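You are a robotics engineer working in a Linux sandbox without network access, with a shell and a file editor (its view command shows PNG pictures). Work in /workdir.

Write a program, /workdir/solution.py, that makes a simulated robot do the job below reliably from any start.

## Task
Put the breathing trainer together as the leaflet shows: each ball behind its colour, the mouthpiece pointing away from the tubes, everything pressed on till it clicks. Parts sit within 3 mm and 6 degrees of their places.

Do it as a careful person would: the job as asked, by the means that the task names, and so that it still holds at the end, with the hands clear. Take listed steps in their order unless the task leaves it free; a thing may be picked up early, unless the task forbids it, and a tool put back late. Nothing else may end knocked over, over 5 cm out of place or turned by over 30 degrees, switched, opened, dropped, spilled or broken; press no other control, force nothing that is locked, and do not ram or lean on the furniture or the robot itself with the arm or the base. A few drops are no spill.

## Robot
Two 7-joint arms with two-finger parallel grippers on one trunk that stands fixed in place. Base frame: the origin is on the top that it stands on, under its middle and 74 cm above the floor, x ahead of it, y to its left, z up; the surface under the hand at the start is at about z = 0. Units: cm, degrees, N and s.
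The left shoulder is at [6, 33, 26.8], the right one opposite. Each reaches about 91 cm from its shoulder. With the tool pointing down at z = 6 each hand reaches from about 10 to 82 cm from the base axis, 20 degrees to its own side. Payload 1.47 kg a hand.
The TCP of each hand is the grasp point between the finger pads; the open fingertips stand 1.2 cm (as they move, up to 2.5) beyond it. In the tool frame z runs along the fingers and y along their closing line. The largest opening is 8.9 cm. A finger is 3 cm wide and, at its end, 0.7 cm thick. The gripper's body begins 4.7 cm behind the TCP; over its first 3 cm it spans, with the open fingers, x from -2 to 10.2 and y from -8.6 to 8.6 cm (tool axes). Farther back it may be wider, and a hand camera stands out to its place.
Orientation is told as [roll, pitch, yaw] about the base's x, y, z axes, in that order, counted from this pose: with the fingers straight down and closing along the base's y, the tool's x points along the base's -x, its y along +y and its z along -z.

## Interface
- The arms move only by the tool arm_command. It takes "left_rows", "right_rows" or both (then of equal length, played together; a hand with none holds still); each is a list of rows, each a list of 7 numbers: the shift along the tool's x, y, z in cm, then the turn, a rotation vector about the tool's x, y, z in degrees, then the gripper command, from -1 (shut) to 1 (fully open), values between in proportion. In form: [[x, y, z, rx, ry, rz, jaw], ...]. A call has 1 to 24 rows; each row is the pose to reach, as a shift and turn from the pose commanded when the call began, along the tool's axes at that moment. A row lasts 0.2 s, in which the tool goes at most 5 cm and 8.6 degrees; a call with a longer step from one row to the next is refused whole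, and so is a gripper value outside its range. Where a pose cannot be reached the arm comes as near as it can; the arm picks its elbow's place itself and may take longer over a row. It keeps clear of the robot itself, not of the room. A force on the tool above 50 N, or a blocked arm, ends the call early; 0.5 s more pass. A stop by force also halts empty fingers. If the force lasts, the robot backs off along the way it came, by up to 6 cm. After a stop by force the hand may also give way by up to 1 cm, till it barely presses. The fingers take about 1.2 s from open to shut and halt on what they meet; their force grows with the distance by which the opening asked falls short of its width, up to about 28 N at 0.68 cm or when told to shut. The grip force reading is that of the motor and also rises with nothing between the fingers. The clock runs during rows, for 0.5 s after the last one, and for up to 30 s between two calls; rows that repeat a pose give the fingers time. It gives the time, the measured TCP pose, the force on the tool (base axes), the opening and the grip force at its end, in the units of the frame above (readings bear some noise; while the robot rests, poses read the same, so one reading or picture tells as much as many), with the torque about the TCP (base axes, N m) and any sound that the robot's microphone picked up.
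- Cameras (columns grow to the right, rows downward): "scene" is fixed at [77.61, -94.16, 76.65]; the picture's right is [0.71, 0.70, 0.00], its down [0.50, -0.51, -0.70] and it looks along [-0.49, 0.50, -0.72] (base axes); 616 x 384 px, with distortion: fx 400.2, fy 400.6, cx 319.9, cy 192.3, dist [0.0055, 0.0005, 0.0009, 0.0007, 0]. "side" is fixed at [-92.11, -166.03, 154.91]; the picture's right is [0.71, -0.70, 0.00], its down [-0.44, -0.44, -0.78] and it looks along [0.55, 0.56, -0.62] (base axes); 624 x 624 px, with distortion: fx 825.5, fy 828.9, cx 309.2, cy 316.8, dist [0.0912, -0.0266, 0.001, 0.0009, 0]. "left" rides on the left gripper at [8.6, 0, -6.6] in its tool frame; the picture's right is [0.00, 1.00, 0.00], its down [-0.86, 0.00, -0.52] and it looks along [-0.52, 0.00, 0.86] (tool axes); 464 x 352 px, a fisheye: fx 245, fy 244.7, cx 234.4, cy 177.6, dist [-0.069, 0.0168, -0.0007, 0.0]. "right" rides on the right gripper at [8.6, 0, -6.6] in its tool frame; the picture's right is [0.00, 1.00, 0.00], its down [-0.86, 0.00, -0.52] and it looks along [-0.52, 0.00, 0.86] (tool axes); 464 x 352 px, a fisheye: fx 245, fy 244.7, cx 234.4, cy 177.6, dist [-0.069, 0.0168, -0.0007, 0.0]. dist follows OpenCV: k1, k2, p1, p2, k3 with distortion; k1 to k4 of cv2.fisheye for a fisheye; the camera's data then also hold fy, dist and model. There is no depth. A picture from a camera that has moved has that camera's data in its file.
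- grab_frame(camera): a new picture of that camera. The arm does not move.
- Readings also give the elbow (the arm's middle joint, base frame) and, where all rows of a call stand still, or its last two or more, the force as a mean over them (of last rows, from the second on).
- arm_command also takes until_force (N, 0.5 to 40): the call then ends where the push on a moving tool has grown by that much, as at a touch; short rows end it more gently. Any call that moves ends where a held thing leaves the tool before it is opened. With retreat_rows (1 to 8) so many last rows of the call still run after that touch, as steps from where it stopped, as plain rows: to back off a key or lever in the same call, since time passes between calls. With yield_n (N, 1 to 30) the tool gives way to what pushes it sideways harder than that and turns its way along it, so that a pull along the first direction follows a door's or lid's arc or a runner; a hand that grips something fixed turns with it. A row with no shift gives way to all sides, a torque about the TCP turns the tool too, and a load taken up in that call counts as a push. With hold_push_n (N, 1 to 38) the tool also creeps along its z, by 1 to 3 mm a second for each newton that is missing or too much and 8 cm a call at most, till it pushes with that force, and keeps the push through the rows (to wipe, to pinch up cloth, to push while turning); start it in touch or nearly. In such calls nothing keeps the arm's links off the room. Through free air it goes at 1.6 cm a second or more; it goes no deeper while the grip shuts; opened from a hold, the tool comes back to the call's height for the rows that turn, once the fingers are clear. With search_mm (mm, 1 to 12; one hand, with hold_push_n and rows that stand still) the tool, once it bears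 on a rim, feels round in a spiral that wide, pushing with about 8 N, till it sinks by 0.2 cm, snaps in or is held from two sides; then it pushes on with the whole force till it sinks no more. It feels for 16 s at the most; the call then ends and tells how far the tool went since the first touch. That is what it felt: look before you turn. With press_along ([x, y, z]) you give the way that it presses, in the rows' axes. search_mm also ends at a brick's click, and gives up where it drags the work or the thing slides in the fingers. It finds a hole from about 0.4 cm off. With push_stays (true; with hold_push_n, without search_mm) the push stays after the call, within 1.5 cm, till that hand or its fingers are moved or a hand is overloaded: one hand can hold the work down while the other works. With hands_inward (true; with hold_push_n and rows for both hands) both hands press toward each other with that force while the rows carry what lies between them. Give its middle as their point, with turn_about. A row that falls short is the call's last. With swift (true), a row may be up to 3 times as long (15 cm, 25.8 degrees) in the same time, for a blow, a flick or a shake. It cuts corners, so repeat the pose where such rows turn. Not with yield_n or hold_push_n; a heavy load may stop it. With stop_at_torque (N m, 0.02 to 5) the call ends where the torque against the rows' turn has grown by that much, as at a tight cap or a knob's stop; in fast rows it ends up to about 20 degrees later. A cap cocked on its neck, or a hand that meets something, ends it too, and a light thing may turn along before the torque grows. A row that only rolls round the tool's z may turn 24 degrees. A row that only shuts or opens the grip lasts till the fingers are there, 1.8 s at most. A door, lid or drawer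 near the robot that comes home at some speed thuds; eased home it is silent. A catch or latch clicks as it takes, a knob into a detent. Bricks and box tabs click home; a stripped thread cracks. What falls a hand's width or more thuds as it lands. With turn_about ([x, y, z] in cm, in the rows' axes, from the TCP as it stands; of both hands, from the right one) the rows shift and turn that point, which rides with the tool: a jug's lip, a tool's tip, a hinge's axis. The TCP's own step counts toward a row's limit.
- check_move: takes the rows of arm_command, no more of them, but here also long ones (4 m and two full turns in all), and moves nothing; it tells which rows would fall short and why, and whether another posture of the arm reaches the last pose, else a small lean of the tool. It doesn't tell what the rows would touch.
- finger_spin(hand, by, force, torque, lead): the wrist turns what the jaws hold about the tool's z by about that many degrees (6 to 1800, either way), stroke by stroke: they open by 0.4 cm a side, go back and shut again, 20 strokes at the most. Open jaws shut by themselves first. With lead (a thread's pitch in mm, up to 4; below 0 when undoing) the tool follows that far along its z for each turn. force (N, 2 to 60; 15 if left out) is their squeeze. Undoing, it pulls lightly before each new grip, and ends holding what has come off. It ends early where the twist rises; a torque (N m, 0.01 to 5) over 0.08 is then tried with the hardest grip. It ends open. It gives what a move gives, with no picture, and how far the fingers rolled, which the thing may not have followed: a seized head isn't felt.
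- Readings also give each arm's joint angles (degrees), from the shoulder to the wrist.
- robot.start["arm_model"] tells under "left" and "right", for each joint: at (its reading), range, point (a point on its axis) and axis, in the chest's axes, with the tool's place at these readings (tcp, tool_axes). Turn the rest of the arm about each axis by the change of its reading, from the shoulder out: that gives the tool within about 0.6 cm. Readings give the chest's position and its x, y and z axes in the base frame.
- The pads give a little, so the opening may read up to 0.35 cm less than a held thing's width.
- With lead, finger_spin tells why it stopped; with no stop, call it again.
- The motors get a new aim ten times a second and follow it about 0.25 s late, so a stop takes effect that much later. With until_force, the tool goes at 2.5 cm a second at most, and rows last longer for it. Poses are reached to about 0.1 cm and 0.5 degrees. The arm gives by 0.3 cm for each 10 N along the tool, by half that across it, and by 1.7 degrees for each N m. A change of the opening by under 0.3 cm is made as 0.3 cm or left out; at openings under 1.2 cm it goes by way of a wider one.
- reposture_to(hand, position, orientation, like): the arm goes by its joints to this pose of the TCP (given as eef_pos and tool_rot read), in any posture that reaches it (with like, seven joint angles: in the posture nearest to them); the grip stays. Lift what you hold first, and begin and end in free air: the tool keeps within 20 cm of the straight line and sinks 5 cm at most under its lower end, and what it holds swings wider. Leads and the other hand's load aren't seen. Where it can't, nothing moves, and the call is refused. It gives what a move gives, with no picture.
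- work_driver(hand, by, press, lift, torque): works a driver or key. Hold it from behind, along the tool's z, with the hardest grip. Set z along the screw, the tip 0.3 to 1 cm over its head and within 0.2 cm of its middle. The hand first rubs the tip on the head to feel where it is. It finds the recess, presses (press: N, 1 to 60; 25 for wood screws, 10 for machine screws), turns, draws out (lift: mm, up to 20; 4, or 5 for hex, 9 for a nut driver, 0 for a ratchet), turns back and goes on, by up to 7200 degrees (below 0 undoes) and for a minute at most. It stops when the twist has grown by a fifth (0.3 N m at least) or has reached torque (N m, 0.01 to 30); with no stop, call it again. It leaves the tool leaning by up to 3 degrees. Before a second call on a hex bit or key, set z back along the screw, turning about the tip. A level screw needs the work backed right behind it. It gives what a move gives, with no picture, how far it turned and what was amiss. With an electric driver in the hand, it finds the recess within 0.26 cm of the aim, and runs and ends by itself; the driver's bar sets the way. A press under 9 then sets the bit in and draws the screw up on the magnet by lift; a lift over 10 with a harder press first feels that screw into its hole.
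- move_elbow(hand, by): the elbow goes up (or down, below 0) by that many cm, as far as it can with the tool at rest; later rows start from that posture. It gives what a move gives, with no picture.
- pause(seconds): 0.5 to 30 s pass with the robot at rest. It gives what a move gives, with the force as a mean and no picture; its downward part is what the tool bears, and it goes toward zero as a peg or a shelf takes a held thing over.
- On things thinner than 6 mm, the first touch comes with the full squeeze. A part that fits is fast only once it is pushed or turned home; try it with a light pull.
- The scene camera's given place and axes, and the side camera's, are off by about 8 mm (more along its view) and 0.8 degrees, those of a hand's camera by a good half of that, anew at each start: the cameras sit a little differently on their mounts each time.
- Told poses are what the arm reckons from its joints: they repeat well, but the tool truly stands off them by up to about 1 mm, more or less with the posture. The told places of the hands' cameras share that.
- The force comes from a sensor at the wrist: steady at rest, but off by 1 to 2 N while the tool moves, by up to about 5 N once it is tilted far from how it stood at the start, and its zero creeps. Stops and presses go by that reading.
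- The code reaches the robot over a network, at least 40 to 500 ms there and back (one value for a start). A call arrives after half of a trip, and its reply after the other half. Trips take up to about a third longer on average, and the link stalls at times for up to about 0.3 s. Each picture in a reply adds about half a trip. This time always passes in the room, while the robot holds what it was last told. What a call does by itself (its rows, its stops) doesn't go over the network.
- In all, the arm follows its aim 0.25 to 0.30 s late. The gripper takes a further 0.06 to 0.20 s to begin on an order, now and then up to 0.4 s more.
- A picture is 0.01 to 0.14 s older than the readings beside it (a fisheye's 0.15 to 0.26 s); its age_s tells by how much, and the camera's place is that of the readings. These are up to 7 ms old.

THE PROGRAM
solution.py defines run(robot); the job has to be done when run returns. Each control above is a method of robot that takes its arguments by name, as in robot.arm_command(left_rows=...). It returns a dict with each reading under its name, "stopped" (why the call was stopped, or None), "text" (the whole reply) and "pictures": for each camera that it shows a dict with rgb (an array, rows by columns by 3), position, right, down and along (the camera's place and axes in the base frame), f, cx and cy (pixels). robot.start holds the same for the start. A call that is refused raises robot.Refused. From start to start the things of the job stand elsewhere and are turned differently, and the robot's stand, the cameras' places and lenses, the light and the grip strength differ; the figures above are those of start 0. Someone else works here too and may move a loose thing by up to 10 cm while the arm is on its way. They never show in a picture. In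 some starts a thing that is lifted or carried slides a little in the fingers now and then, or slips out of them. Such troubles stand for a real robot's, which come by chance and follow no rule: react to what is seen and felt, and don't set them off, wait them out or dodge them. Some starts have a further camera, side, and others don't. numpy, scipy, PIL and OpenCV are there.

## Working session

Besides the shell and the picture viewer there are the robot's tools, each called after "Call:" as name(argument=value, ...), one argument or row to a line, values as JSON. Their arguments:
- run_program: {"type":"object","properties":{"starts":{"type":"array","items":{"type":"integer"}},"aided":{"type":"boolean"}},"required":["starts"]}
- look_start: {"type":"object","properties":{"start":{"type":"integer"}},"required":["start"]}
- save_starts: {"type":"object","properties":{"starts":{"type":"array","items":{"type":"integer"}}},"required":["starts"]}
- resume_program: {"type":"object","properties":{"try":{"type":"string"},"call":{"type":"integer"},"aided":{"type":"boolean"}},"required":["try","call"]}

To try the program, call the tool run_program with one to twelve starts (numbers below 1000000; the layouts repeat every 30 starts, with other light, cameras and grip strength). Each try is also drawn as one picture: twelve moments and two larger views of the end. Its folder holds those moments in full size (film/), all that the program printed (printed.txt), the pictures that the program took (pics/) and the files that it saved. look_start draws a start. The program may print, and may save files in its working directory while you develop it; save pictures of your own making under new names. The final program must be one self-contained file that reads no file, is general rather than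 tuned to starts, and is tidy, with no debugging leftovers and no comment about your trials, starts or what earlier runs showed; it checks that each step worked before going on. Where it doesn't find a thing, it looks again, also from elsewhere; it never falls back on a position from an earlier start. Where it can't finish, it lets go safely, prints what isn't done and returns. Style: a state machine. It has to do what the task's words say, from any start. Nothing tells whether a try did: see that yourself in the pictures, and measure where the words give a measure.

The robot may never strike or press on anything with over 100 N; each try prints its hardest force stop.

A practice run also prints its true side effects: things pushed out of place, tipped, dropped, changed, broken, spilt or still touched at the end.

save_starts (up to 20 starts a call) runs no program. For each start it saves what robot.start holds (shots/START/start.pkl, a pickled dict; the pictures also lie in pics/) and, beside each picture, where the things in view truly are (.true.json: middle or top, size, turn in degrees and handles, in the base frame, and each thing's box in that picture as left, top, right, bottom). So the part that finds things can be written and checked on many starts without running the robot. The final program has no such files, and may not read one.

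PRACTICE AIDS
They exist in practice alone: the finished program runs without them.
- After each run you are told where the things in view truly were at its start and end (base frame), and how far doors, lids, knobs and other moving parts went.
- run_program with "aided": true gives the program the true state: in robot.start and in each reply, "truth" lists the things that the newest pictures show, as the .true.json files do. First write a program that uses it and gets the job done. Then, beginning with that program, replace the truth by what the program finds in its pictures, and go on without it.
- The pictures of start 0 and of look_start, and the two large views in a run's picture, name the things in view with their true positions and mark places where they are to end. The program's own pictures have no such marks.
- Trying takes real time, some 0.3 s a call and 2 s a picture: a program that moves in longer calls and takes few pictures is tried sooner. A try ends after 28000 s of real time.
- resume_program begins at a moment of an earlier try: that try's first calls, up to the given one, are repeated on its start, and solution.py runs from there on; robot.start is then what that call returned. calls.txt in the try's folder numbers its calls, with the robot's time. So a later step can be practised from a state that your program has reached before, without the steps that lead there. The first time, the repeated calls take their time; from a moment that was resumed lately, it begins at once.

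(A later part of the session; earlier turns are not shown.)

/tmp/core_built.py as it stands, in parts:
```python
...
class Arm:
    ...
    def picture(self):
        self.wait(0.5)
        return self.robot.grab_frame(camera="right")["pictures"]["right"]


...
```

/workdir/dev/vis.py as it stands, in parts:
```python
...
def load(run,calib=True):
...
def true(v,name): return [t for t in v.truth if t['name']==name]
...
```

```bash
cd /workdir && cat src/e_parts.py src/f_plan.py; cat dev/build.py dev/core.py dev/vis.py dev/hook_collect.py
```

```text
# ---------------------------------------------------------------- the parts

SOCKET_X = (-4.95, -1.1, 2.75)
ROW_Y = 2.42
PORT = (4.8, -3.08)
POST_X = 5.75


def drum(*levels):
    """The rings of a round body, from (radius, height) pairs."""
    return [circle(radius, z) for radius, z in levels]


def ball_cloud(radius):
    return drum(*((radius * np.cos(a), radius * np.sin(a)) for a in np.radians(np.arange(-82.5, 90, 15))))


def base_shape(p=(7.54, 5.34, 1.52, 5.7, 2.4, .75, 1.25, 13.1, -4.9, -1.1, 2.34, -.22, .47, 4.8, -3.0, 2.76, .9, .5)):
    return [Body([corners((-p[0], p[0]), (-p[1], p[1]), (p[17], p[2]))], "blue"),
            Body([corners((p[3] - p[5], p[3] + p[5]), (p[4] - p[6], p[4] + p[6]), (p[2], p[7]))], "blue"),
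            Body([circle(0.5, z, p[3], p[4]) for z in (13.0, 13.75)], "blue"),
            *(Ring("spot", c, p[12], p[2], x, p[11]) for c, x in zip(("red", "yellow", "green"), p[8:11])),
            Ring("spot", "dark", p[16], p[15], p[13], p[14])]


def tube_shape(p=(1.4, 0., 11.5, 1.42, 10.7)):
    return [Body(drum((p[0], p[1]), (p[0], p[2])), "tint", clear=True), Ring("line", "ink", p[3], p[4])]


def ball_shape(colour, p=(1.05,)):
    return [Body(ball_cloud(p[0]), colour)]


def cover_shape(p=(7.1, 2.0, 0., 1.8, 5.7, .75)):
    return [Body([corners((-p[0], p[0]), (-p[1], p[1]), (p[2], p[3]))], "blue"), Ring("spot", "white", p[5], p[3], p[4])]


def filter_shape(p=(1.9, 1.2, 2.6, 1.7, 2.1, .85, 3.85, .58)):
    return [Body(drum((p[0], p[1]), (p[0], p[2])), "white"), Body(drum((p[5], 0), (p[5], p[6])), "white"),
            Ring("bottom", "band", p[0], p[3]), Ring("top", "band", p[0], p[4]), Ring("spot", "dark", p[7], p[6])]


def mouthpiece_shape(p=(1.25, 0., 2.2, 3.1, 2.0, 12., 3.3, 1.05, .6, 1.1, .65)):
    dome = [(p[0] * np.cos(a), p[2] + (p[3] - p[2]) * np.sin(a)) for a in np.radians((0, 20, 40, 60, 80))]
    spout = pose((0, 0, p[4]), rot_vector((90 - p[5], 0, 0)))
    return [Body(drum((p[0], p[1]), *dome), "orange"),
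            Body([apply(spout, circle(1, z) * (a, b, 1)) for a, b, z in ((p[7], p[8], 0.3), (p[9], p[10], p[6]))], "orange")]


# ---------------------------------------------------------------- planning

WAY_ROOM = 2.0


def room_at(joints, balls, obstacles):
    tool = link_poses(joints)[7]
    return min(hand_room([tool], balls, obstacles)[0], arm_room(joints, balls, obstacles))


def swing_is_clear(start, end, balls, obstacles):
    """Whether the straight way in joint space stays near the straight line and clear of everything."""
    postures = np.linspace(start, end, int(abs(end - start).max() / 4) + 4)
    tools = np.array([link_poses(joints)[7] for joints in postures])
    track = tools[:, :3, 3]
    if norm(track - np.linspace(track[0], track[-1], len(track)), axis=1).max() > 17:
        return False
    if track[:, 2].min() < min(track[0, 2], track[-1, 2]) - 3:
        return False
    room = np.minimum(hand_room(tools, balls, obstacles), [arm_room(q, balls, obstacles) for q in postures])
    return room.min() > min(WAY_ROOM, room[0], room[-1]) - 0.2


def way_stations(start, goal):
    """Postures to go by when the direct swing is not clear, in their order."""
    def above(joints):
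        return posture(shifted(link_poses(joints)[7], 10 * UP))

    def raised(joints):
        heading = bearing(link_poses(joints)[7][:3, 3] - SHOULDER)
        return np.r_[heading, RAISED_JOINTS, np.clip(joints[6] + heading - joints[0] - joints[2], -160, 160)]

    first, last = raised(start), raised(goal)
    return [q for q in (above(start), first, (first + last) / 2, last, above(goal), goal) if q is not None]


def travel(arm, goal, balls, obstacles):
    """Swings the arm to a posture, by as few stations as keep it clear."""
    ahead = way_stations(arm.joints, goal)

    def leads_on(index):
        return index == len(ahead) - 1 or any(
            swing_is_clear(ahead[index], ahead[later], balls, obstacles) and leads_on(later)
            for later in range(len(ahead) - 1, index, -1))

    while ahead:
        for index in reversed(range(len(ahead))):
            if swing_is_clear(arm.joints, ahead[index], balls, obstacles) and leads_on(index):
                if arm.swing(ahead[index]):
                    del ahead[:index + 1]
                    break
        else:
            raise Trouble("there is no clear way for the arm")


def view_pose(target, heading, distance, slant):
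    """The tool pose from which the camera sees a point, clear above the fingers in its picture."""
    turn = tool_turn(heading, slant - 23)
    eye = target + rot_z(heading) @ rot_y(slant) @ UP * distance
    return pose(eye - turn @ CAMERA[:3, 3], turn)


def view_posture(target, heading, distance, slant, balls, obstacles):
    """A clear posture for looking at a point from about that heading, or None."""
    options = []
    for farther in (0, 5, 10):
        for aside in range(-180, 180, 15):
            joints = posture(view_pose(target, heading + aside, distance + farther, slant))
            if joints is not None and room_at(joints, balls, obstacles) > 1.5:
                options.append((abs(aside) / 40 + farther / 4 + strain(joints), joints))
    return min(options, key=lambda option: option[0])[1] if options else None


import sys,glob
def source(hooks=()):
    s=''.join(open(f).read() for f in sorted(glob.glob('/workdir/src/*.py')))
    for h in hooks: s+='\n'+open(f'/workdir/dev/hook_{h}.py').read()
    return s
if __name__=='__main__':
    out='/workdir/solution.py'
    open(out,'w').write(source(sys.argv[1:]).rstrip()+'\n')
import sys; sys.path.insert(0,'/workdir/dev')
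import build
open('/tmp/core_built.py','w').write(build.source())
exec(compile(build.source(),'/tmp/core_built.py','exec'))
np.set_printoptions(precision=2,suppress=True,linewidth=160)
from core import *
import pickle,glob
from mont import mont
def load(run,calib=True):
    L=pickle.load(open(f'/workdir/runs/{run}/log.pkl','rb'))
    for e in L:
        if 'tool' not in e: e['tool']=pose(e['p'],e['R'])
    lens=Lens.__new__(Lens); lens.mount=CAMERA.copy(); lens.offset=np.eye(4)
    V=[View(e['pic'],lens,e['gap']) for e in L]
    for v,e in zip(V,L): v.tag=e['tag']; v.truth=e['truth']; v.gap=e['gap']
    px=np.vstack([v.picture['rgb'][v.usable>0][::20] for v in V])+1.
    c=px/px.mean(1,keepdims=True); lens.cast=np.median(c,0)
    for k in range(3): lens.cast=np.median(c[norm(c-lens.cast,axis=1)<.06],0)
    return V,lens
def true(v,name): return [t for t in v.truth if t['name']==name]
def draw(v,items,scale=3,crop=None,blockers=()):
    im=(v.picture['rgb']/v.lens.cast).clip(0,255).astype(np.uint8); im=cv2.resize(im,None,fx=scale,fy=scale,interpolation=cv2.INTER_CUBIC); P=[]
    for shape,F in items:
        for piece in shape:
            if not piece.channel: continue
            pts,px,n=edge_samples(piece,shape,F,v,list(blockers))
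            if not len(px): continue
            o=edge_offsets(v,piece,px,n,3); P.append(px)
            for u,d in zip(px,o): cv2.circle(im,tuple(((u+.5)*scale-.5).round().astype(int)),1,(0,255,0) if abs(d)<1 else (255,0,255) if d==d else (255,0,0),-1)
    if crop and P:
        P=np.vstack(P); c=((P.min(0)+P.max(0))/2*scale).astype(int); x=np.clip(c[0]-crop//2,0,im.shape[1]-crop); y=np.clip(c[1]-crop//2,0,im.shape[0]-crop); im=im[y:y+crop,x:x+crop]
    return im
def yaw(F): return bearing(F[:3,0])
FLAT=(1,1,0,0,0,10)
from scipy.spatial import cKDTree
def outline(piece,F,v):
    a,b,o=piece.edges(apply(inv(F),v.camera[:3,3]))
    if not len(a): return None
    n=np.maximum(2,(norm(b-a,axis=1)/.15).astype(int)); i=np.repeat(np.arange(len(a)),n); t=np.concatenate([(np.arange(k)+.5)/k for k in n])
    P=a[i]+(b-a)[i]*t[:,None]; h,ah,ou=v.pixels(apply(F,[P,P+.01*unit((b-a)[i]),P+.01*o[i]]))
    N=unit((ah-h)[:,::-1]*(1,-1)); N*=np.where(((ou-h)*N).sum(1)<0,-1,1)[:,None]
    return h,N
def tune(fn,p,free,groups,iters=4,spans=(6,4,3,2),sig=.3,bias=False):
    if bias:
        f0=fn; free=list(free)+[len(p)]; p=list(p)+[0.]
        def fn(p):
            S=f0(p[:-1])
            for s in S: s.bias=p[-1]*isinstance(s,Body)
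            return S
    """groups: dicts with views,pose,freedom,calib,(pivot),(blockers)"""
    p=np.array(p,float); p0=p.copy()
    for it in range(iters):
        S=fn(p); M=[]; span=spans[min(it,len(spans)-1)]
        for g in groups:
            m=[]
            for v in g['views']:
                for k,piece in enumerate(S):
                    if not piece.channel: continue
                    pts,px,n=edge_samples(piece,S,g['pose'],v,g.get('blockers',[]))
                    if len(px):
                        o=edge_offsets(v,piece,px,n,span); ok=o==o
                        if ok.any(): m.append((v,k,(px+n*o[:,None])[ok]))
            M.append(m)
        def moved(g,d):
            pv=g.get('pivot',pose(g['pose'][:3,3])); return pv@small_move(d[:6])@inv(pv)@g['pose']
        def res(S,g,m,d):
            lens=g['views'][0].lens; o=lens.offset; lens.offset=o@small_move(d[6:]); F=moved(g,d); r=[]
            for v,k,u in m:
                h,N=outline(S[k],F,v); j=cKDTree(h).query(u)[1]; r.append(((h[j]-u)*N[j]).sum(1)+getattr(S[k],'bias',0))
            lens.offset=o; return np.concatenate(r)
        z=np.zeros(12); nf=len(free); H=np.zeros((nf+12*len(groups),)*2); b=np.zeros(len(H)); R=[]
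        SS=[fn(p+.02*np.eye(len(p))[k]*(20 if abs(p[k])>11.9 and k==5 else 1)) for k in free]; sc=np.array([(20 if abs(p[k])>11.9 and k==5 else 1) for k in free])
        for gi,(g,m) in enumerate(zip(groups,M)):
            r=res(S,g,m,z); R.append(r); sp=np.r_[g['freedom'],np.ones(6)*.4*g.get('calib',0)]
            J=[(res(s,g,m,z)-r)/.02 for s in SS]+[(res(S,g,m,.02*np.eye(12)[k])-r)/.02 if sp[k] else 0*r for k in range(12)]
            J=np.array(J).T; w=1/(1+(4*r/span)**2); ix=np.r_[np.arange(nf),nf+12*gi+np.arange(12)]
            H[np.ix_(ix,ix)]+=J.T*w@J; b[ix]+=J.T*w@r; H[ix[nf:],ix[nf:]]+=1/np.maximum(sp,1e-3)**2
        H[np.arange(nf),np.arange(nf)]+=1/sig**2
        d=-np.linalg.solve(H,b); p[free]+=d[:nf]*sc
        for gi,g in enumerate(groups):
            x=d[nf+12*gi:nf+12*gi+12]; g['pose']=moved(g,x); l=g['views'][0].lens; l.offset=l.offset@small_move(x[6:])
        R=np.concatenate(R)
        if it==iters-1: print(it,len(R),'med|r| %.3f'%np.median(abs(R)),p)
    return p
import pickle
def run(robot):
    arm=Arm(robot); log=[]; T={}
    def snap(tag):
        arm.wait(.5); r=robot.grab_frame(camera='right')
        log.append(dict(tag=tag,pic=r['pictures']['right'],tool=arm.tool,gap=arm.gap,truth=r['truth'],q=arm.joints))
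        names={t['name'] for t in r['truth']}
        for n in names:
            l=[t for t in r['truth'] if t['name']==n]
            if len(l)>=len(T.get(n,[])): T[n]=l
    arm.rise_and_park_left()
    O=Obstacles(ROBOT_SOLIDS+[box(60,140,0,27,75,-30),box(45,140,0,15,22,-30)]); b=hand_balls(8.9)
    st=[(26,-74),(33,-56),(24,-38),(33,-20),(24,-2),(30,12)]
    if arm.tool[1,3]>-30: st=st[::-1]
    for x,y in st:
        q=view_posture(np.array([x,y,0.]),bearing([x-6,y+33])*.5,42,0,b,O); travel(arm,q,b,O); snap('survey')
    S=list(ROBOT_SOLIDS)
    for n,l in T.items():
        for t in l:
            if 'size' not in t: continue
            F=level(*t['centre'][:2],0,t['yaw'])
            if n=='leaflet': S.append(Solid(F@pose((0,-1.9,13.25),rot_vector([-30.3,0,0])),(21,.5,15.4),0.))
            else: S+=put(F,[box(*t['size'][:2],0,t['foot_top_z'][1])])
    O=Obstacles(S)
    def look(tag,p,hs,d,sl):
        for h in hs:
            q=view_posture(np.array(p,float),h,d,sl,b,O)
            try: travel(arm,q,b,O); snap(tag)
            except Exception as e: print(tag,e)
    t=T['trainer base'][0]
    look('base',[*t['centre'][:2],2],t['yaw']+np.array([-170,-90,0]),24,20)
    for n,hs in (('clear tube',(0,)),('red ball',(60,)),('green ball',(-60,)),('trainer cover',(-60,)),('air filter',(-60,)),('mouthpiece',(-120,0))):
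        t=T[n][0]; look(n,t['centre'][:2]+[11 if n=='clear tube' else 1.5],hs,17,28)
    pickle.dump(log,open('log.pkl','wb'))
```

```bash
cd /workdir; cat dev/shapes.py; head -c 5000 dump.txt; cat dev/trial_aided.py
```

```text
from vis import *
def base_shape(p=(7.54, 5.34, 1.46, 5.7, 2.4, .75, 1.25, 13.03, -4.9, -1.1, 2.34, -.22, .47, 4.8, -3.0, 2.7, .9, .45)):
    return [Body([corners((-p[0], p[0]), (-p[1], p[1]), (p[17], p[2]))], "blue"),
            Body([corners((p[3] - p[5], p[3] + p[5]), (p[4] - p[6], p[4] + p[6]), (p[2], p[7]))], "blue"),
            Body([circle(0.5, z, p[3], p[4]) for z in (13.0, 13.7)], "blue"),
            *(Ring("spot", c, p[12], p[2], x, p[11]) for c, x in zip(("red", "yellow", "green"), p[8:11])),
            Ring("spot", "dark", p[16], p[15], p[13], p[14])]
def tube_shape(p=(1.35, 0., 11.5, 1.42, 10.42)):
    return [Body(drum((p[0], p[1]), (p[0], p[2])), "tint", clear=True), Ring("line", "ink", p[3], p[4])]
def cover_shape(p=(7.07, 1.96, 0., 1.8, 5.7, .82)):
    return [Body([corners((-p[0], p[0]), (-p[1], p[1]), (p[2], p[3]))], "blue"), Ring("spot", "white", p[5], p[3], p[4])]
def filter_shape(p=(1.9, 1.35, 2.6, 1.75, 2.15, .85, 3.85, .53)):
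    return [Body(drum((p[0], p[1]), (p[0], p[2])), "white"), Body(drum((p[5], 0), (p[5], p[6])), "white"),
            Ring("bottom", "band", p[0], p[3]), Ring("top", "band", p[0], p[4]), Ring("spot", "dark", p[7], p[6])]
def mouthpiece_shape(p=(1.23, 0.05, 2.4, 3.15, 2.05, 9., 3.35, 1.0, .5, 1.1, .62)):
    dome = [(p[0] * np.cos(a), p[2] + (p[3] - p[2]) * np.sin(a)) for a in np.radians((0, 20, 40, 60, 80))]
    spout = pose((0, 0, p[4]), rot_vector((90 - p[5], 0, 0)))
    ov=lambda a,b,*zs:[apply(spout, circle(1, z) * (a, b, 1)) for z in zs]
    return [Body(drum((p[0], p[1]), *dome), "orange"),Body(ov(p[7],p[8],.3,p[6]-.05),'orange'),Body(ov(p[9],p[10],p[6]-.22,p[6]),'orange')]
== 0 ['scene', 'right', 'left', 'side'] [46.21, -1.95, 30.85] [6.82, -73.04, 28.9] [ 77.61 -94.16  76.65] [-0.02, -0.01, 26.81]
    air filter [19.5, -65.4, 1.9] [3.8, 3.8, 3.8] -168.0 0
    clear tube [31.6, -32.3, 6.4] [2.8, 2.8, 11.5] 169.0 0
    clear tube [32.8, -26.4, 6.4] [2.8, 2.8, 11.5] 169.0 0
    clear tube [34.0, -20.6, 6.4] [2.8, 2.8, 11.5] 169.0 0
    filter holder [27.0, -64.0, 0.5] [3.4, 3.4, 1.0] -90.0 0
    green ball [26.1, -26.5, 1.7] [2.1, 2.1, 2.1] -137.0 0
    mouthpiece [24.2, -75.7, 1.2] [2.5, 4.6, 3.1] -62.0 94
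    red ball [23.8, -30.8, 1.7] [2.1, 2.1, 2.1] 169.0 0
    trainer base [25.7, -48.5, 6.9] [15.2, 10.8, 13.7] -41.0 0
    trainer cover [45.5, -78.9, 0.9] [14.2, 4.0, 1.8] 68.0 0
    yellow ball [26.1, -19.0, 1.7] [2.1, 2.1, 2.1] 169.0 0
   other ['blue lead', 'lead chart', 'red lead', 'red plug', 'red plug']
== 1 ['scene', 'right', 'left', 'side'] [46.24, -2.1, 35.2] [6.82, -73.02, 26.93] [ 70.36 -54.27  93.65] [-0.01, -0.01, 26.81]
    air filter [19.8, -63.8, 1.9] [3.8, 3.8, 3.8] 168.0 0
    clear tube [33.8, -34.5, 6.4] [2.8, 2.8, 11.5] 151.0 0
    clear tube [36.7, -29.3, 6.4] [2.8, 2.8, 11.5] 151.0 0
    clear tube [39.6, -24.0, 6.4] [2.8, 2.8, 11.5] 151.0 0
    filter holder [27.0, -64.0, 0.5] [3.4, 3.4, 1.0] -90.0 0
    green ball [29.7, -25.4, 1.7] [2.1, 2.1, 2.1] 151.0 0
    mouthpiece [33.2, -72.8, 1.6] [2.5, 4.6, 3.1] -99.0 0
    red ball [26.8, -30.6, 1.7] [2.1, 2.1, 2.1] 151.0 0
    trainer base [15.2, -50.3, 6.9] [15.2, 10.8, 13.7] -56.0 0
    trainer cover [33.4, -53.0, 0.9] [14.2, 4.0, 1.8] 72.0 0
    yellow ball [32.6, -20.1, 1.7] [2.1, 2.1, 2.1] 151.0 0
   other ['blue lead', 'lead chart', 'red lead', 'red plug', 'red plug']
== 2 ['scene', 'right', 'left', 'side'] [40.33, 22.72, 29.16] [38.69, -6.12, 32.92] [-25.37  41.11  73.88] [-0.0, 0.0, 26.82]
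    air filter [2.2, -15.9, 1.9] [3.8, 3.8, 3.8] 179.0 0
    clear tube [22.6, 21.9, 6.4] [2.8, 2.8, 11.5] -149.0 0
    clear tube [25.7, 16.7, 6.4] [2.8, 2.8, 11.5] -149.0 0
    clear tube [28.8, 11.6, 6.4] [2.8, 2.8, 11.5] -149.0 0
    green ball [18.8, 12.6, 1.7] [2.1, 2.1, 2.1] -149.0 0
    mouthpiece [16.4, -20.8, 1.2] [2.5, 4.6, 3.1] 8.0 94
    red ball [21.9, 7.5, 1.7] [2.1, 2.1, 2.1] -149.0 0
    trainer base [16.8, -8.2, 6.9] [15.2, 10.8, 13.7] 12.0 0
    trainer cover [28.5, -25.0, 0.9] [14.2, 4.0, 1.8] 89.0 0
    yellow ball [15.7, 17.8, 1.7] [2.1, 2.1, 2.1] -149.0 0
   other ['blue lead', 'blue plug', 'blue plug', 'leaflet', 'peg drainer', 'red lead']
== 3 ['scene', 'right', 'left', 'side'] [38.77, -5.42, 31.61] [37.45, -41.44, 30.72] [-32.57 -92.8   62.65] [-0.01, -0.01, 26.82]
    air filter [38.7, -47.1, 1.9] [3.8, 3.8, 3.8] -98.0 0
    clear tube [36.9, -32.3, 6.4] [2.8, 2.8, 11.5] 176.0 0
    clear tube [37.3, -26.4, 6.4] [2.8, 2.8, 11.5] 176.0 0
    clear tube [37.7, -20.4, 6.4] [2.8, 2.8, 11.5] 176.0 0
    green ball [30.5, -27.9, 1.7] [2.1, 2.1, 2.1] 69.0 0
    mouthpiece [20.6, -76.2, 1.6] [2.5, 4.6, 3.1] -82.0 0
    red ball [28.9, -31.8, 1.7] [2.1, 2.1, 2.1] 176.0 0
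    trainer base [22.2, -49.2, 6.9] [15.2, 10.8, 13.7] -36.0 0
    trainer cover [39.6, -76.0, 0.9] [14.2, 4.0, 1.8] -180.0 0
    yellow ball [29.7, -19.8, 1.7] [2.1, 2.1, 2.1] 176.0 0
   other ['blue lead', 'blue plug', 'leaflet', 'peg drainer', 'red lead', 'red plug']
== 4 ['scene', 'right', 'left', 'side'] [45.77, -6.69, 23.13] [6.8, -73.03, 26.94] [38.83  8.91 88.22] [0.01, -0.0, 26.8]
    air filter [36.9, -61.6, 1.9] [3.8, 3.8, 3.8] 159.0 0
    clear tube [25.0, -18.8, 6.4] [2.8, 2.8, 11.5] -180.0 0
    clear tube [25.1, -30.8, 6.4] [2.8, 2.8, 11.5] -180.0 0
    clear tube [25.1, -24.8, 6.4] [2.8, 2.8, 11.5] -180.0 0
    green ball [17.1, -24.8, 1.7] [2.1, 2.1, 2.1] -180.0 0
    mouthpiece [14.1, -71.0, 1.6] [2.5, 4.6, 3.1] -95.0 0
    red ball [17.1, -30.8, 1.7] [2.1, 2.1, 2.1] -180.0 0
    trainer base [22.8, -51.1, 6.9] [15.2, 10.8, 13.7] 17.0 0
    trainer cover [43.9, -75.1, 0.9] [14.2, 4.0, 1.8] 154.0 0
    yellow ball [15.2, -17.6, 1.7] [2.1, 2.1, 2.1] -167.0 0
   other ['blue lead', 'blue plug', 'blue plug', 'lead chart', 'red lead', 'red plug']
== 5 ['scene', 'right', 'left', 'side'] [38.17, 8.88, 33.12] [43.01, -29.75, 25.37] [-17.93  24.95  86.76] [0.0, 0.01, 26.83]
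    air filter [28.9, -28.1, 1.9] [3.8, 3.8, 3.8] -111.0 0
    clear tube [19.1, 1.7, 6.4] [2.8, 2.8, 11.5] 175.0 0
    clear tube [19.7, 7.7, 6.4] [2.8, 2.8, 11.5] 175.0 0
    clear tube [20.2, 13.7, 6.4] [2.8, 2.8, 11.5] 175.0 0
    filter holder [22.0, -29.0, 0.5] [3.4, 3.4, 1.0] -90.0 0
    green ball [11.7, 8.4, 1.7] [2.1, 2.1, 2.1] 175.0 0
    mouthpiece [11.9, -41.1, 1.2] [2.5, 4.6, 3.1] 112.0 94
    red ball [11.2, 2.4, 1.7] [2.1, 2.1, 2.1] 175.0 0
    trainer base [16.9, -15.5, 6.9] [15.2, 10.8, 13.7] 76.0 0
    trainer cover [38.4, -10.9, 0.9] [14.2, 4.0, 1.8] 78.0 0
    yellow ball [12.2, 14.4, 1.7] [2.1, 2.1, 2.1] 175.0 0
   other ['blue lead', 'blue plug', 'leaflet', 'peg drainer', 'red lead']
== 6 ['scene', 'right', 'left', 'side'] [4import numpy as np, cv2
from scipy.spatial.transform import Rotation as Rot
def rz(a):
    a=np.radians(a); c,s=np.cos(a),np.sin(a); R=np.zeros(np.shape(a)+(3,3)); R[...,0,0]=c;R[...,0,1]=-s;R[...,1,0]=s;R[...,1,1]=c;R[...,2,2]=1; return R
def ry(a):
    a=np.radians(a); c,s=np.cos(a),np.sin(a); R=np.zeros(np.shape(a)+(3,3)); R[...,0,0]=c;R[...,0,2]=s;R[...,2,0]=-s;R[...,2,2]=c;R[...,1,1]=1; return R
E_=np.array([5.25,0,29.3]);F_=np.array([-7.75,0,34.25]);G_=np.array([-7.6,0,24.68])
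def frames(q,side='right'):
    sg=1 if side=='right' else -1
    q=np.array(q,float)*[sg,1,sg,1,sg,1,sg]
    S=np.array([6,-33*sg,26.8])
    R1=rz(q[0]);R2=R1@ry(q[1]);R3=R2@rz(q[2]);R4=R3@ry(q[3]);R5=R4@rz(q[4]);R6=R5@ry(q[5]);R7=R6@rz(q[6]+180)
    El=S+R3@E_;W=El+R4@F_;T=W+R6@G_
    return [(np.eye(3),S),(R1,S),(R2,S),(R3,El),(R4,El),(R5,W),(R6,W),(R7,T)]
LO=np.array([-175,-116,-175,-3,-175,-95,-175.]);HI=np.array([175,118,175,181,175,178,175.])
def wrap(a): return (a+180)%360-180
def ik(p,R,q7=np.arange(-172,173,4.)):
    S=np.array([6,-33,26.8])
    R6=R@rz(-q7-180); V=p-R6@G_-S; d2=(V*V).sum(-1)
    e,f=np.linalg.norm(E_),np.linalg.norm(F_)
    c=(d2-e*e-f*f)/(2*e*f); ok=abs(c)<1
    q4=np.degrees(np.arccos(np.clip(c,-1,1))+np.arctan2(E_[0],E_[2])-np.arctan2(F_[0],F_[2]))
    v4=ry(-q4)@E_+F_; v6=np.einsum('nji,nj->ni',R6,V)
    rho=np.hypot(v6[:,0],v6[:,2]); ok&=abs(v4[:,2])<rho
    out=[]
    for s in (1,-1):
        q6=np.degrees(np.arctan2(-v6[:,0],v6[:,2])+s*np.arccos(np.clip(v4[:,2]/rho,-1,1)))
        v5=np.einsum('nij,nj->ni',ry(q6),v6)
        q5=np.degrees(np.arctan2(v4[:,1],v4[:,0])-np.arctan2(v5[:,1],v5[:,0]))
        R3=R6@ry(-q6)@rz(-q5)@ry(-q4)
        for t in (1,-1):
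            q2=t*np.degrees(np.arccos(np.clip(R3[:,2,2],-1,1)))
            q1=np.degrees(np.arctan2(t*R3[:,1,2],t*R3[:,0,2])); q3=np.degrees(np.arctan2(t*R3[:,2,1],-t*R3[:,2,0]))
            q=np.c_[q1,q2,q3,q4,wrap(q5),wrap(q6),q7]
            out.append(q[ok&((q>LO)&(q<HI)).all(1)])
    return np.vstack(out)
import numpy as np, pickle, time
from scipy.spatial.transform import Rotation as Rot
R0=np.diag([-1.,1,-1])
def rpy(r): return Rot.from_euler('xyz',r,degrees=True).as_matrix()@R0
def down(yaw,pitch=0): return Rot.from_euler('z',yaw,degrees=True).as_matrix()@Rot.from_euler('y',pitch,degrees=True).as_matrix()@R0
class H:
    def __init__(s,robot,side='right'):
        s.r=robot; s.side=side; s.jaw=1.; s.last=robot.start; s.log=[]
    @property
    def p(s): return np.array(s.last[s.side+'_eef_pos'],float)
    @property
    def R(s): return rpy(s.last[s.side+'_tool_rot'])
    def go(s,p,R=None,jaw=None,step=4.,**kw):
        p=np.array(p,float)
        if R is None: R=s.R
        if jaw is not None: s.jaw=jaw
        for it in range(4):
            d=s.R.T@(p-s.p); w=Rot.from_matrix(s.R.T@R).as_rotvec(degrees=True)
            n=int(max(1,np.ceil(np.linalg.norm(d)/step),np.ceil(np.linalg.norm(w)/8)))
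            rows=[list(map(float,np.r_[d*(i+1)/n,w*(i+1)/n,s.jaw])) for i in range(min(n,24))]
            t=time.time()
            s.last=s.r.arm_command(**{s.side+'_rows':rows},**kw)
            if 0: print('go',np.round(p,2),'->',s.last[s.side+'_eef_pos'],s.last[s.side+'_tool_rot'],s.last['stopped'],s.last[s.side+'_joint angles'],list(s.last.get('pictures',{})),'t',s.last['t'])
            if n<=24 or s.last['stopped']: break
        return s.last
    def snap(s,tag,cam=None):
        r=s.r.grab_frame(camera=cam or s.side)
        s.log.append(dict(tag=tag,pic=r['pictures'][cam or s.side],p=s.p,R=s.R,truth=r.get('truth'),gap=s.last[s.side+'_finger_gap']))
        return r
    def save(s): pickle.dump(s.log,open('log.pkl','wb'))
CAM=np.array([8.6,0,-6.6]); AL=np.array([-.517,0,.856])
def lookat(h,tgt,dist,yaw,pitch=0):
    R=down(yaw,pitch)
    c=np.array(tgt,float)-dist*(R@AL)
    return c-R@CAM,R
def to_rpy(R): return Rot.from_matrix(R@R0).as_euler('xyz',degrees=True)
def natural(p,R):
    Q=ik(np.array(p,float),R,np.arange(-170,171,2.))
    Q=Q[Q[:,5]>5]
    if not len(Q): return None
    c=abs(Q[:,2])+.5*abs(Q[:,4])+3*np.maximum(abs(Q[:,6])-150,0)
    return Q[np.argmin(c)]
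def rep(h,p,R):
    q=natural(p,R)
    if q is None: print('no ik',p); return False
    try: h.last=h.r.reposture_to(hand='right',position=list(map(float,p)),orientation=list(map(float,to_rpy(R))),like=list(map(float,q)))
    except h.r.Refused as e: print('refused',np.round(p),q.round()); return False
    return True
def run(robot):
    h=H(robot); f=open('out.txt','w')
    def P(*a): print(*a,file=f); f.flush()
    T={}
    for t in robot.start['truth']: T.setdefault(t['name'],[]).append(t)
    L=H(robot,'left'); L.go([36,15,35],down(0))
    b=T['trainer base'][0]; yb=b['yaw']-.1; B=lambda x,y,z:np.array([*b['centre'][:2],0])+rz(yb)@[x,y,z]
    def head(): return h.last['text'].split('t: ')[0].strip()+' | '+' '.join(l for l in h.last['text'].split('\n') if 'sound' in l or 'heard' in l)
    def truth(n):
        r=h.snap(n); P('   truth',[(t['name'],(rz(-yb)@(np.array(t['centre'])-B(0,0,0))).round(2).tolist(),t['yaw'],t['tilt']) for t in r['truth'] if t['name'] in (n,'trainer base')])
    def jaw(g):
        h.jaw=g/4.45-1; h.last=robot.arm_command(right_rows=[[0,0,0,0,0,0,h.jaw]]*2); P('jaw',g,h.last['right_finger_gap'],h.last['right_finger_force'],h.last['right_ft_force'],head())
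    def pick(p,R,g,zt=27):
        rep(h,[p[0],p[1],zt],R); jaw(g); h.go(p,R); h.go(p,R); jaw(0); h.go([p[0],p[1],zt],R); P('lifted',h.last['right_finger_gap'],h.last['right_ft_force'])
    def press(fmax=32,step=.1,n=25):
        d=h.R.T@[0,0,-1.]
        for i in range(n):
            h.last=robot.arm_command(right_rows=[[*(d*step),0,0,0,h.jaw]]*3)
            F=h.last['right_ft_force']; P('  ',h.p[2],F,h.last['right_torque'],h.last['right_finger_gap'],head())
            if F[2]>fmax: break
    def place(p,R,g,name,zt=27,**kw):
        rep(h,[p[0],p[1],zt],R); h.go(p,R); h.go(p,R); truth(name)
        if kw is not None and name[-4:]!='ball': press(**kw)
        jaw(g); h.go(h.p+[0,0,4]); truth(name); h.go([p[0],p[1],zt],R)
    tubes=sorted(T['clear tube'],key=lambda t:t['centre'][1])
    SX=[-5.03,-1.13,2.75]
    for k,(t,off) in enumerate(zip(tubes,(0,.1,.2))):
        P('== tube',k,off)
        pick([*t['centre'][:2],11.3],down(157),5.5)
        place(B(SX[k]+off,2.42,12.95),down(yb+180),4.5,'clear tube',n=22)
    for k,c in enumerate(('red','yellow','green')):
        t=T[c+' ball'][0]; P('==',c)
        p=np.array([*t['centre'][:2],3.75])
        R=rz(np.degrees(np.arctan2(p[1]+33,p[0]-6)))@ry(20)@rz(180)@R0
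        p=np.array(t['centre'])-2.0*R[:,2]+[0,0,.15]
        pick(p,R,4)
        R=down(yb+180)
        place(B(SX[k],2.42,15.8),R,3.2,c+' ball')
    t=T['trainer cover'][0]; P('== cover')
    pick([*t['centre'][:2],2.7],down(t['yaw']),6)
    place(B(0,2.42,16.2),down(yb),6,'trainer cover',n=30)
    t=T['air filter'][0]; P('== filter')
    R=down(120,-0)@ry(0); R=rz(-72)@ry(20)@rz(180)@R0
    p=np.array([*t['centre'][:2],1.9])-1.5*R[:,2]
    pick(p,R,6)
    R=rz(yb-90)@ry(20)@rz(180)@R0
    place(B(4.82,-3.08,1.9+2.8)-1.5*R[:,2],R,5.5,'air filter',n=28)
    t=T['mouthpiece'][0]; P('== mouthpiece')
    R1=rz(t['yaw']-90)@ry(20)@rz(180)@R0
    c=np.array([*t['centre'][:2],1.5])+rz(t['yaw'])@[0,1.05,0]
    pick(c-1.5*R1[:,2],R1,5)
    place(B(4.82,-3.08,1.5+5.6)-1.5*R[:,2],R,4.5,'mouthpiece',n=28)
    h.save(); f.close()
```

View /workdir/start0/pics/000_scene.png

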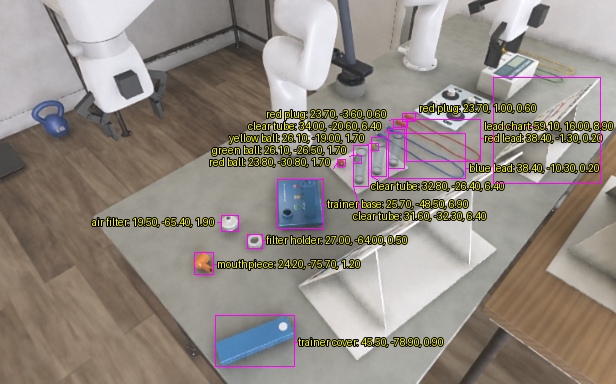

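```bash
cd /workdir && python3 - <<'E'
import json,glob,re
import numpy as np
for s in range(30):
    T={}
    for f in glob.glob(f'shots/{s}/pics/*.true.json'):
        d=json.load(open(f)); d=d if isinstance(d,list) else d.get('things',d)
        for t in d:
            if 'centre' in t or 'top' in t:
                c=t.get('centre',t.get('top')); T[(t['name'],round(c[0]),round(c[1]))]=t
    out=[]
    for k,t in sorted(T.items()):
        n=k[0]
        if n in('trainer base','trainer cover','air filter','mouthpiece','leaflet','filter holder','peg drainer') or 'ball' in n:
            out.append(f"{n.split()[-1][:3] if 'ball' not in n else n[0].upper()}({k[1]},{k[2]}{','+str(round(t.get('yaw',0))) if n in('trainer base','leaflet','peg drainer') else ''}{' L' if n=='mouthpiece' and t.get('tilt',0)>45 else ''}{' T' if 'ball' in n and t['centre'][2]<1.4 else ''})")
    print(s,' '.join(out))
names=set()
for f in glob.glob('shots/*/pics/*.true.json'):
    d=json.load(open(f)); d=d if isinstance(d,list) else d.get('things',d)
    for t in d: names.add((t['name'],tuple(np.round(t.get('size',[0])).tolist())))
print(sorted(names))
E
```

```text
0 fil(20,-65) hol(27,-64) G(26,-26) mou(24,-76 L) R(24,-31) bas(26,-48,-41) cov(46,-79) Y(26,-19)
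1 fil(20,-64) hol(27,-64) G(30,-25) mou(33,-73) R(27,-31) bas(15,-50,-56) cov(33,-53) Y(33,-20)
2 fil(2,-16) G(19,13) lea(50,-15,-91) mou(16,-21 L) dra(22,15,-59) R(22,8) bas(17,-8,12) cov(28,-25) Y(16,18)
3 fil(39,-47) G(30,-28) lea(56,-45,-96) mou(21,-76) dra(33,-26,-94) R(29,-32) bas(22,-49,-36) cov(40,-76) Y(30,-20)
4 fil(37,-62) G(17,-25) mou(14,-71) R(17,-31) bas(23,-51,17) cov(44,-75) Y(15,-18)
5 fil(29,-28) hol(22,-29) G(12,8) lea(55,-16,-91) mou(12,-41 L) dra(16,8,-95) R(11,2) bas(17,-16,76) cov(38,-11) Y(12,14)
6 fil(17,-48) hol(27,-64) G(20,-24) mou(27,-72) R(17,-30) bas(30,-47,95) cov(45,-69) Y(23,-19)
7 fil(12,-8) hol(27,-24) G(23,12) lea(59,-19,-92) mou(21,-16 L) dra(27,12,-90) R(23,6) bas(30,-4,179) cov(38,-24) Y(23,18)
8 fil(18,-65) G(28,-21) mou(24,-70 L) dra(32,-22,-99) R(27,-27) bas(23,-46,-63) cov(39,-56) Y(29,-15)
9 fil(33,-29) hol(22,-49) G(15,-15) lea(53,-25,-95) mou(20,-60) dra(18,-11,-69) R(16,-18) bas(23,-32,85) cov(36,-61) Y(12,-7)
10 fil(22,-43) G(18,-22) mou(27,-66) R(19,-28) bas(36,-43,14) cov(36,-65) Y(18,-16)
11 fil(12,-54) G(18,-28) mou(26,-72 L) R(19,-34) bas(27,-46,-6) cov(40,-74) Y(17,-22)
12 fil(3,-51) hol(22,-69) G(20,-31) mou(22,-83) R(24,-35) bas(19,-54,-23) cov(35,-57) Y(20,-25)
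13 fil(15,-66) hol(27,-64) G(24,-27) mou(24,-73 L) R(21,-33) bas(32,-49,129) cov(37,-76) Y(20,-21)
14 fil(38,-52) G(26,-24) mou(19,-72 L) R(23,-29) bas(25,-49,69) cov(12,-62) Y(30,-17)
15 fil(35,-34) hol(22,-29) G(13,10) lea(54,-17,-91) mou(14,-40) dra(16,8,-119) R(10,4) bas(18,-16,179) cov(34,-7) Y(16,15)
16 fil(12,-52) G(20,-23) mou(20,-76) R(19,-30) bas(30,-48,8) cov(46,-69) Y(24,-19)
17 fil(9,-60) hol(22,-69) G(22,-31) mou(11,-75) R(23,-38) bas(21,-53,-87) cov(34,-74) Y(19,-27)
18 fil(24,-47) hol(22,-29) G(13,8) lea(54,-13,-90) mou(27,-40) dra(17,8,-97) R(13,3) bas(19,-13,6) cov(36,-30) Y(14,14)
19 fil(38,-37) hol(27,-54) G(24,-24) lea(59,-38,-86) mou(19,-55 L) R(18,-24) bas(24,-40,-149) cov(38,-49) Y(14,-12)
20 fil(37,-48) G(20,-28) mou(19,-73) R(21,-35) bas(18,-51,-103) cov(34,-68) Y(22,-23)
21 fil(14,-69) hol(27,-54) G(15,-16) lea(59,-50,-87) mou(21,-63 L) R(14,-22) bas(31,-38,95) cov(39,-58) Y(17,-10)
22 fil(18,-16) hol(22,-39) G(11,-1) lea(52,-32,-90) mou(19,-50 L) dra(15,-1,-84) R(10,-9) bas(32,-23,-99) cov(35,-43) Y(8,4)
23 fil(16,-52) hol(27,-59) G(18,-34) mou(35,-55 L) R(19,-40) bas(39,-41,100) cov(15,-77) Y(17,-28)
24 fil(37,-36) hol(27,-44) G(16,-6) lea(56,-23,-93) mou(20,-54 L) dra(20,-6,-81) R(19,-4) bas(24,-28,3) cov(53,-54) Y(15,-1)
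25 fil(42,-51) hol(27,-64) G(27,-28) mou(16,-68) R(27,-34) bas(26,-48,-150) cov(40,-71) Y(23,-16 T)
26 fil(39,-55) G(22,-25) mou(16,-68 L) R(21,-43 T) bas(22,-52,-163) cov(44,-76) Y(22,-19)
27 fil(5,-61) G(22,-33) mou(21,-78) R(24,-38) bas(20,-54,-11) cov(37,-59) Y(20,-27)
28 fil(18,-59) hol(27,-54) G(18,-15) lea(57,-27,-96) mou(23,-67) R(18,-23) bas(35,-38,113) cov(44,-65) Y(15,-12)
29 fil(17,-61) hol(27,-59) G(23,-23) mou(35,-69 L) R(20,-28) bas(22,-46,85) cov(34,-55) Y(26,-17)
[('air filter', (4.0, 4.0, 4.0)), ('blue lead', (0,)), ('blue plug', (1.0, 1.0, 5.0)), ('clear tube', (3.0, 3.0, 12.0)), ('filter holder', (3.0, 3.0, 1.0)), ('green ball', (2.0, 2.0, 2.0)), ('lead chart', (30.0, 13.0, 18.0)), ('leaflet', (42.0, 19.0, 26.0)), ('mouthpiece', (2.0, 5.0, 3.0)), ('pad board', (22.0, 15.0, 3.0)), ('peg drainer', (18.0, 14.0, 2.0)), ('red ball', (2.0, 2.0, 2.0)), ('red lead', (0,)), ('red plug', (1.0, 1.0, 5.0)), ('trainer base', (15.0, 11.0, 14.0)), ('trainer cover', (14.0, 4.0, 2.0)), ('yellow ball', (2.0, 2.0, 2.0))]
```

```bash
cd /workdir && cat dev/mont.py; python3 - <<'E'
import sys; sys.path.insert(0,'dev')
from vis import *
V,l=load('011_start62')
ims=[(v.picture['rgb']/l.cast).clip(0,255).astype(np.uint8) for v in V[:6]]
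im=np.vstack([np.hstack(ims[:3]),np.hstack(ims[3:6])])
cv2.imwrite('pics/s62.png',im[...,::-1])
E
```

```text
import pickle,numpy as np,cv2,sys
def mont(ims,cols,path,scale=1):
    ims=[cv2.resize(i,None,fx=scale,fy=scale,interpolation=cv2.INTER_CUBIC) for i in ims]
    h=max(i.shape[0] for i in ims); w=max(i.shape[1] for i in ims)
    rows=(len(ims)+cols-1)//cols
    W=np.zeros((rows*h,cols*w,3),np.uint8)
    for k,i in enumerate(ims):
        if i.ndim==2: i=np.dstack([i]*3)
        W[k//cols*h:k//cols*h+i.shape[0],k%cols*w:k%cols*w+i.shape[1]]=i
    cv2.imwrite(path,W[...,::-1])
```

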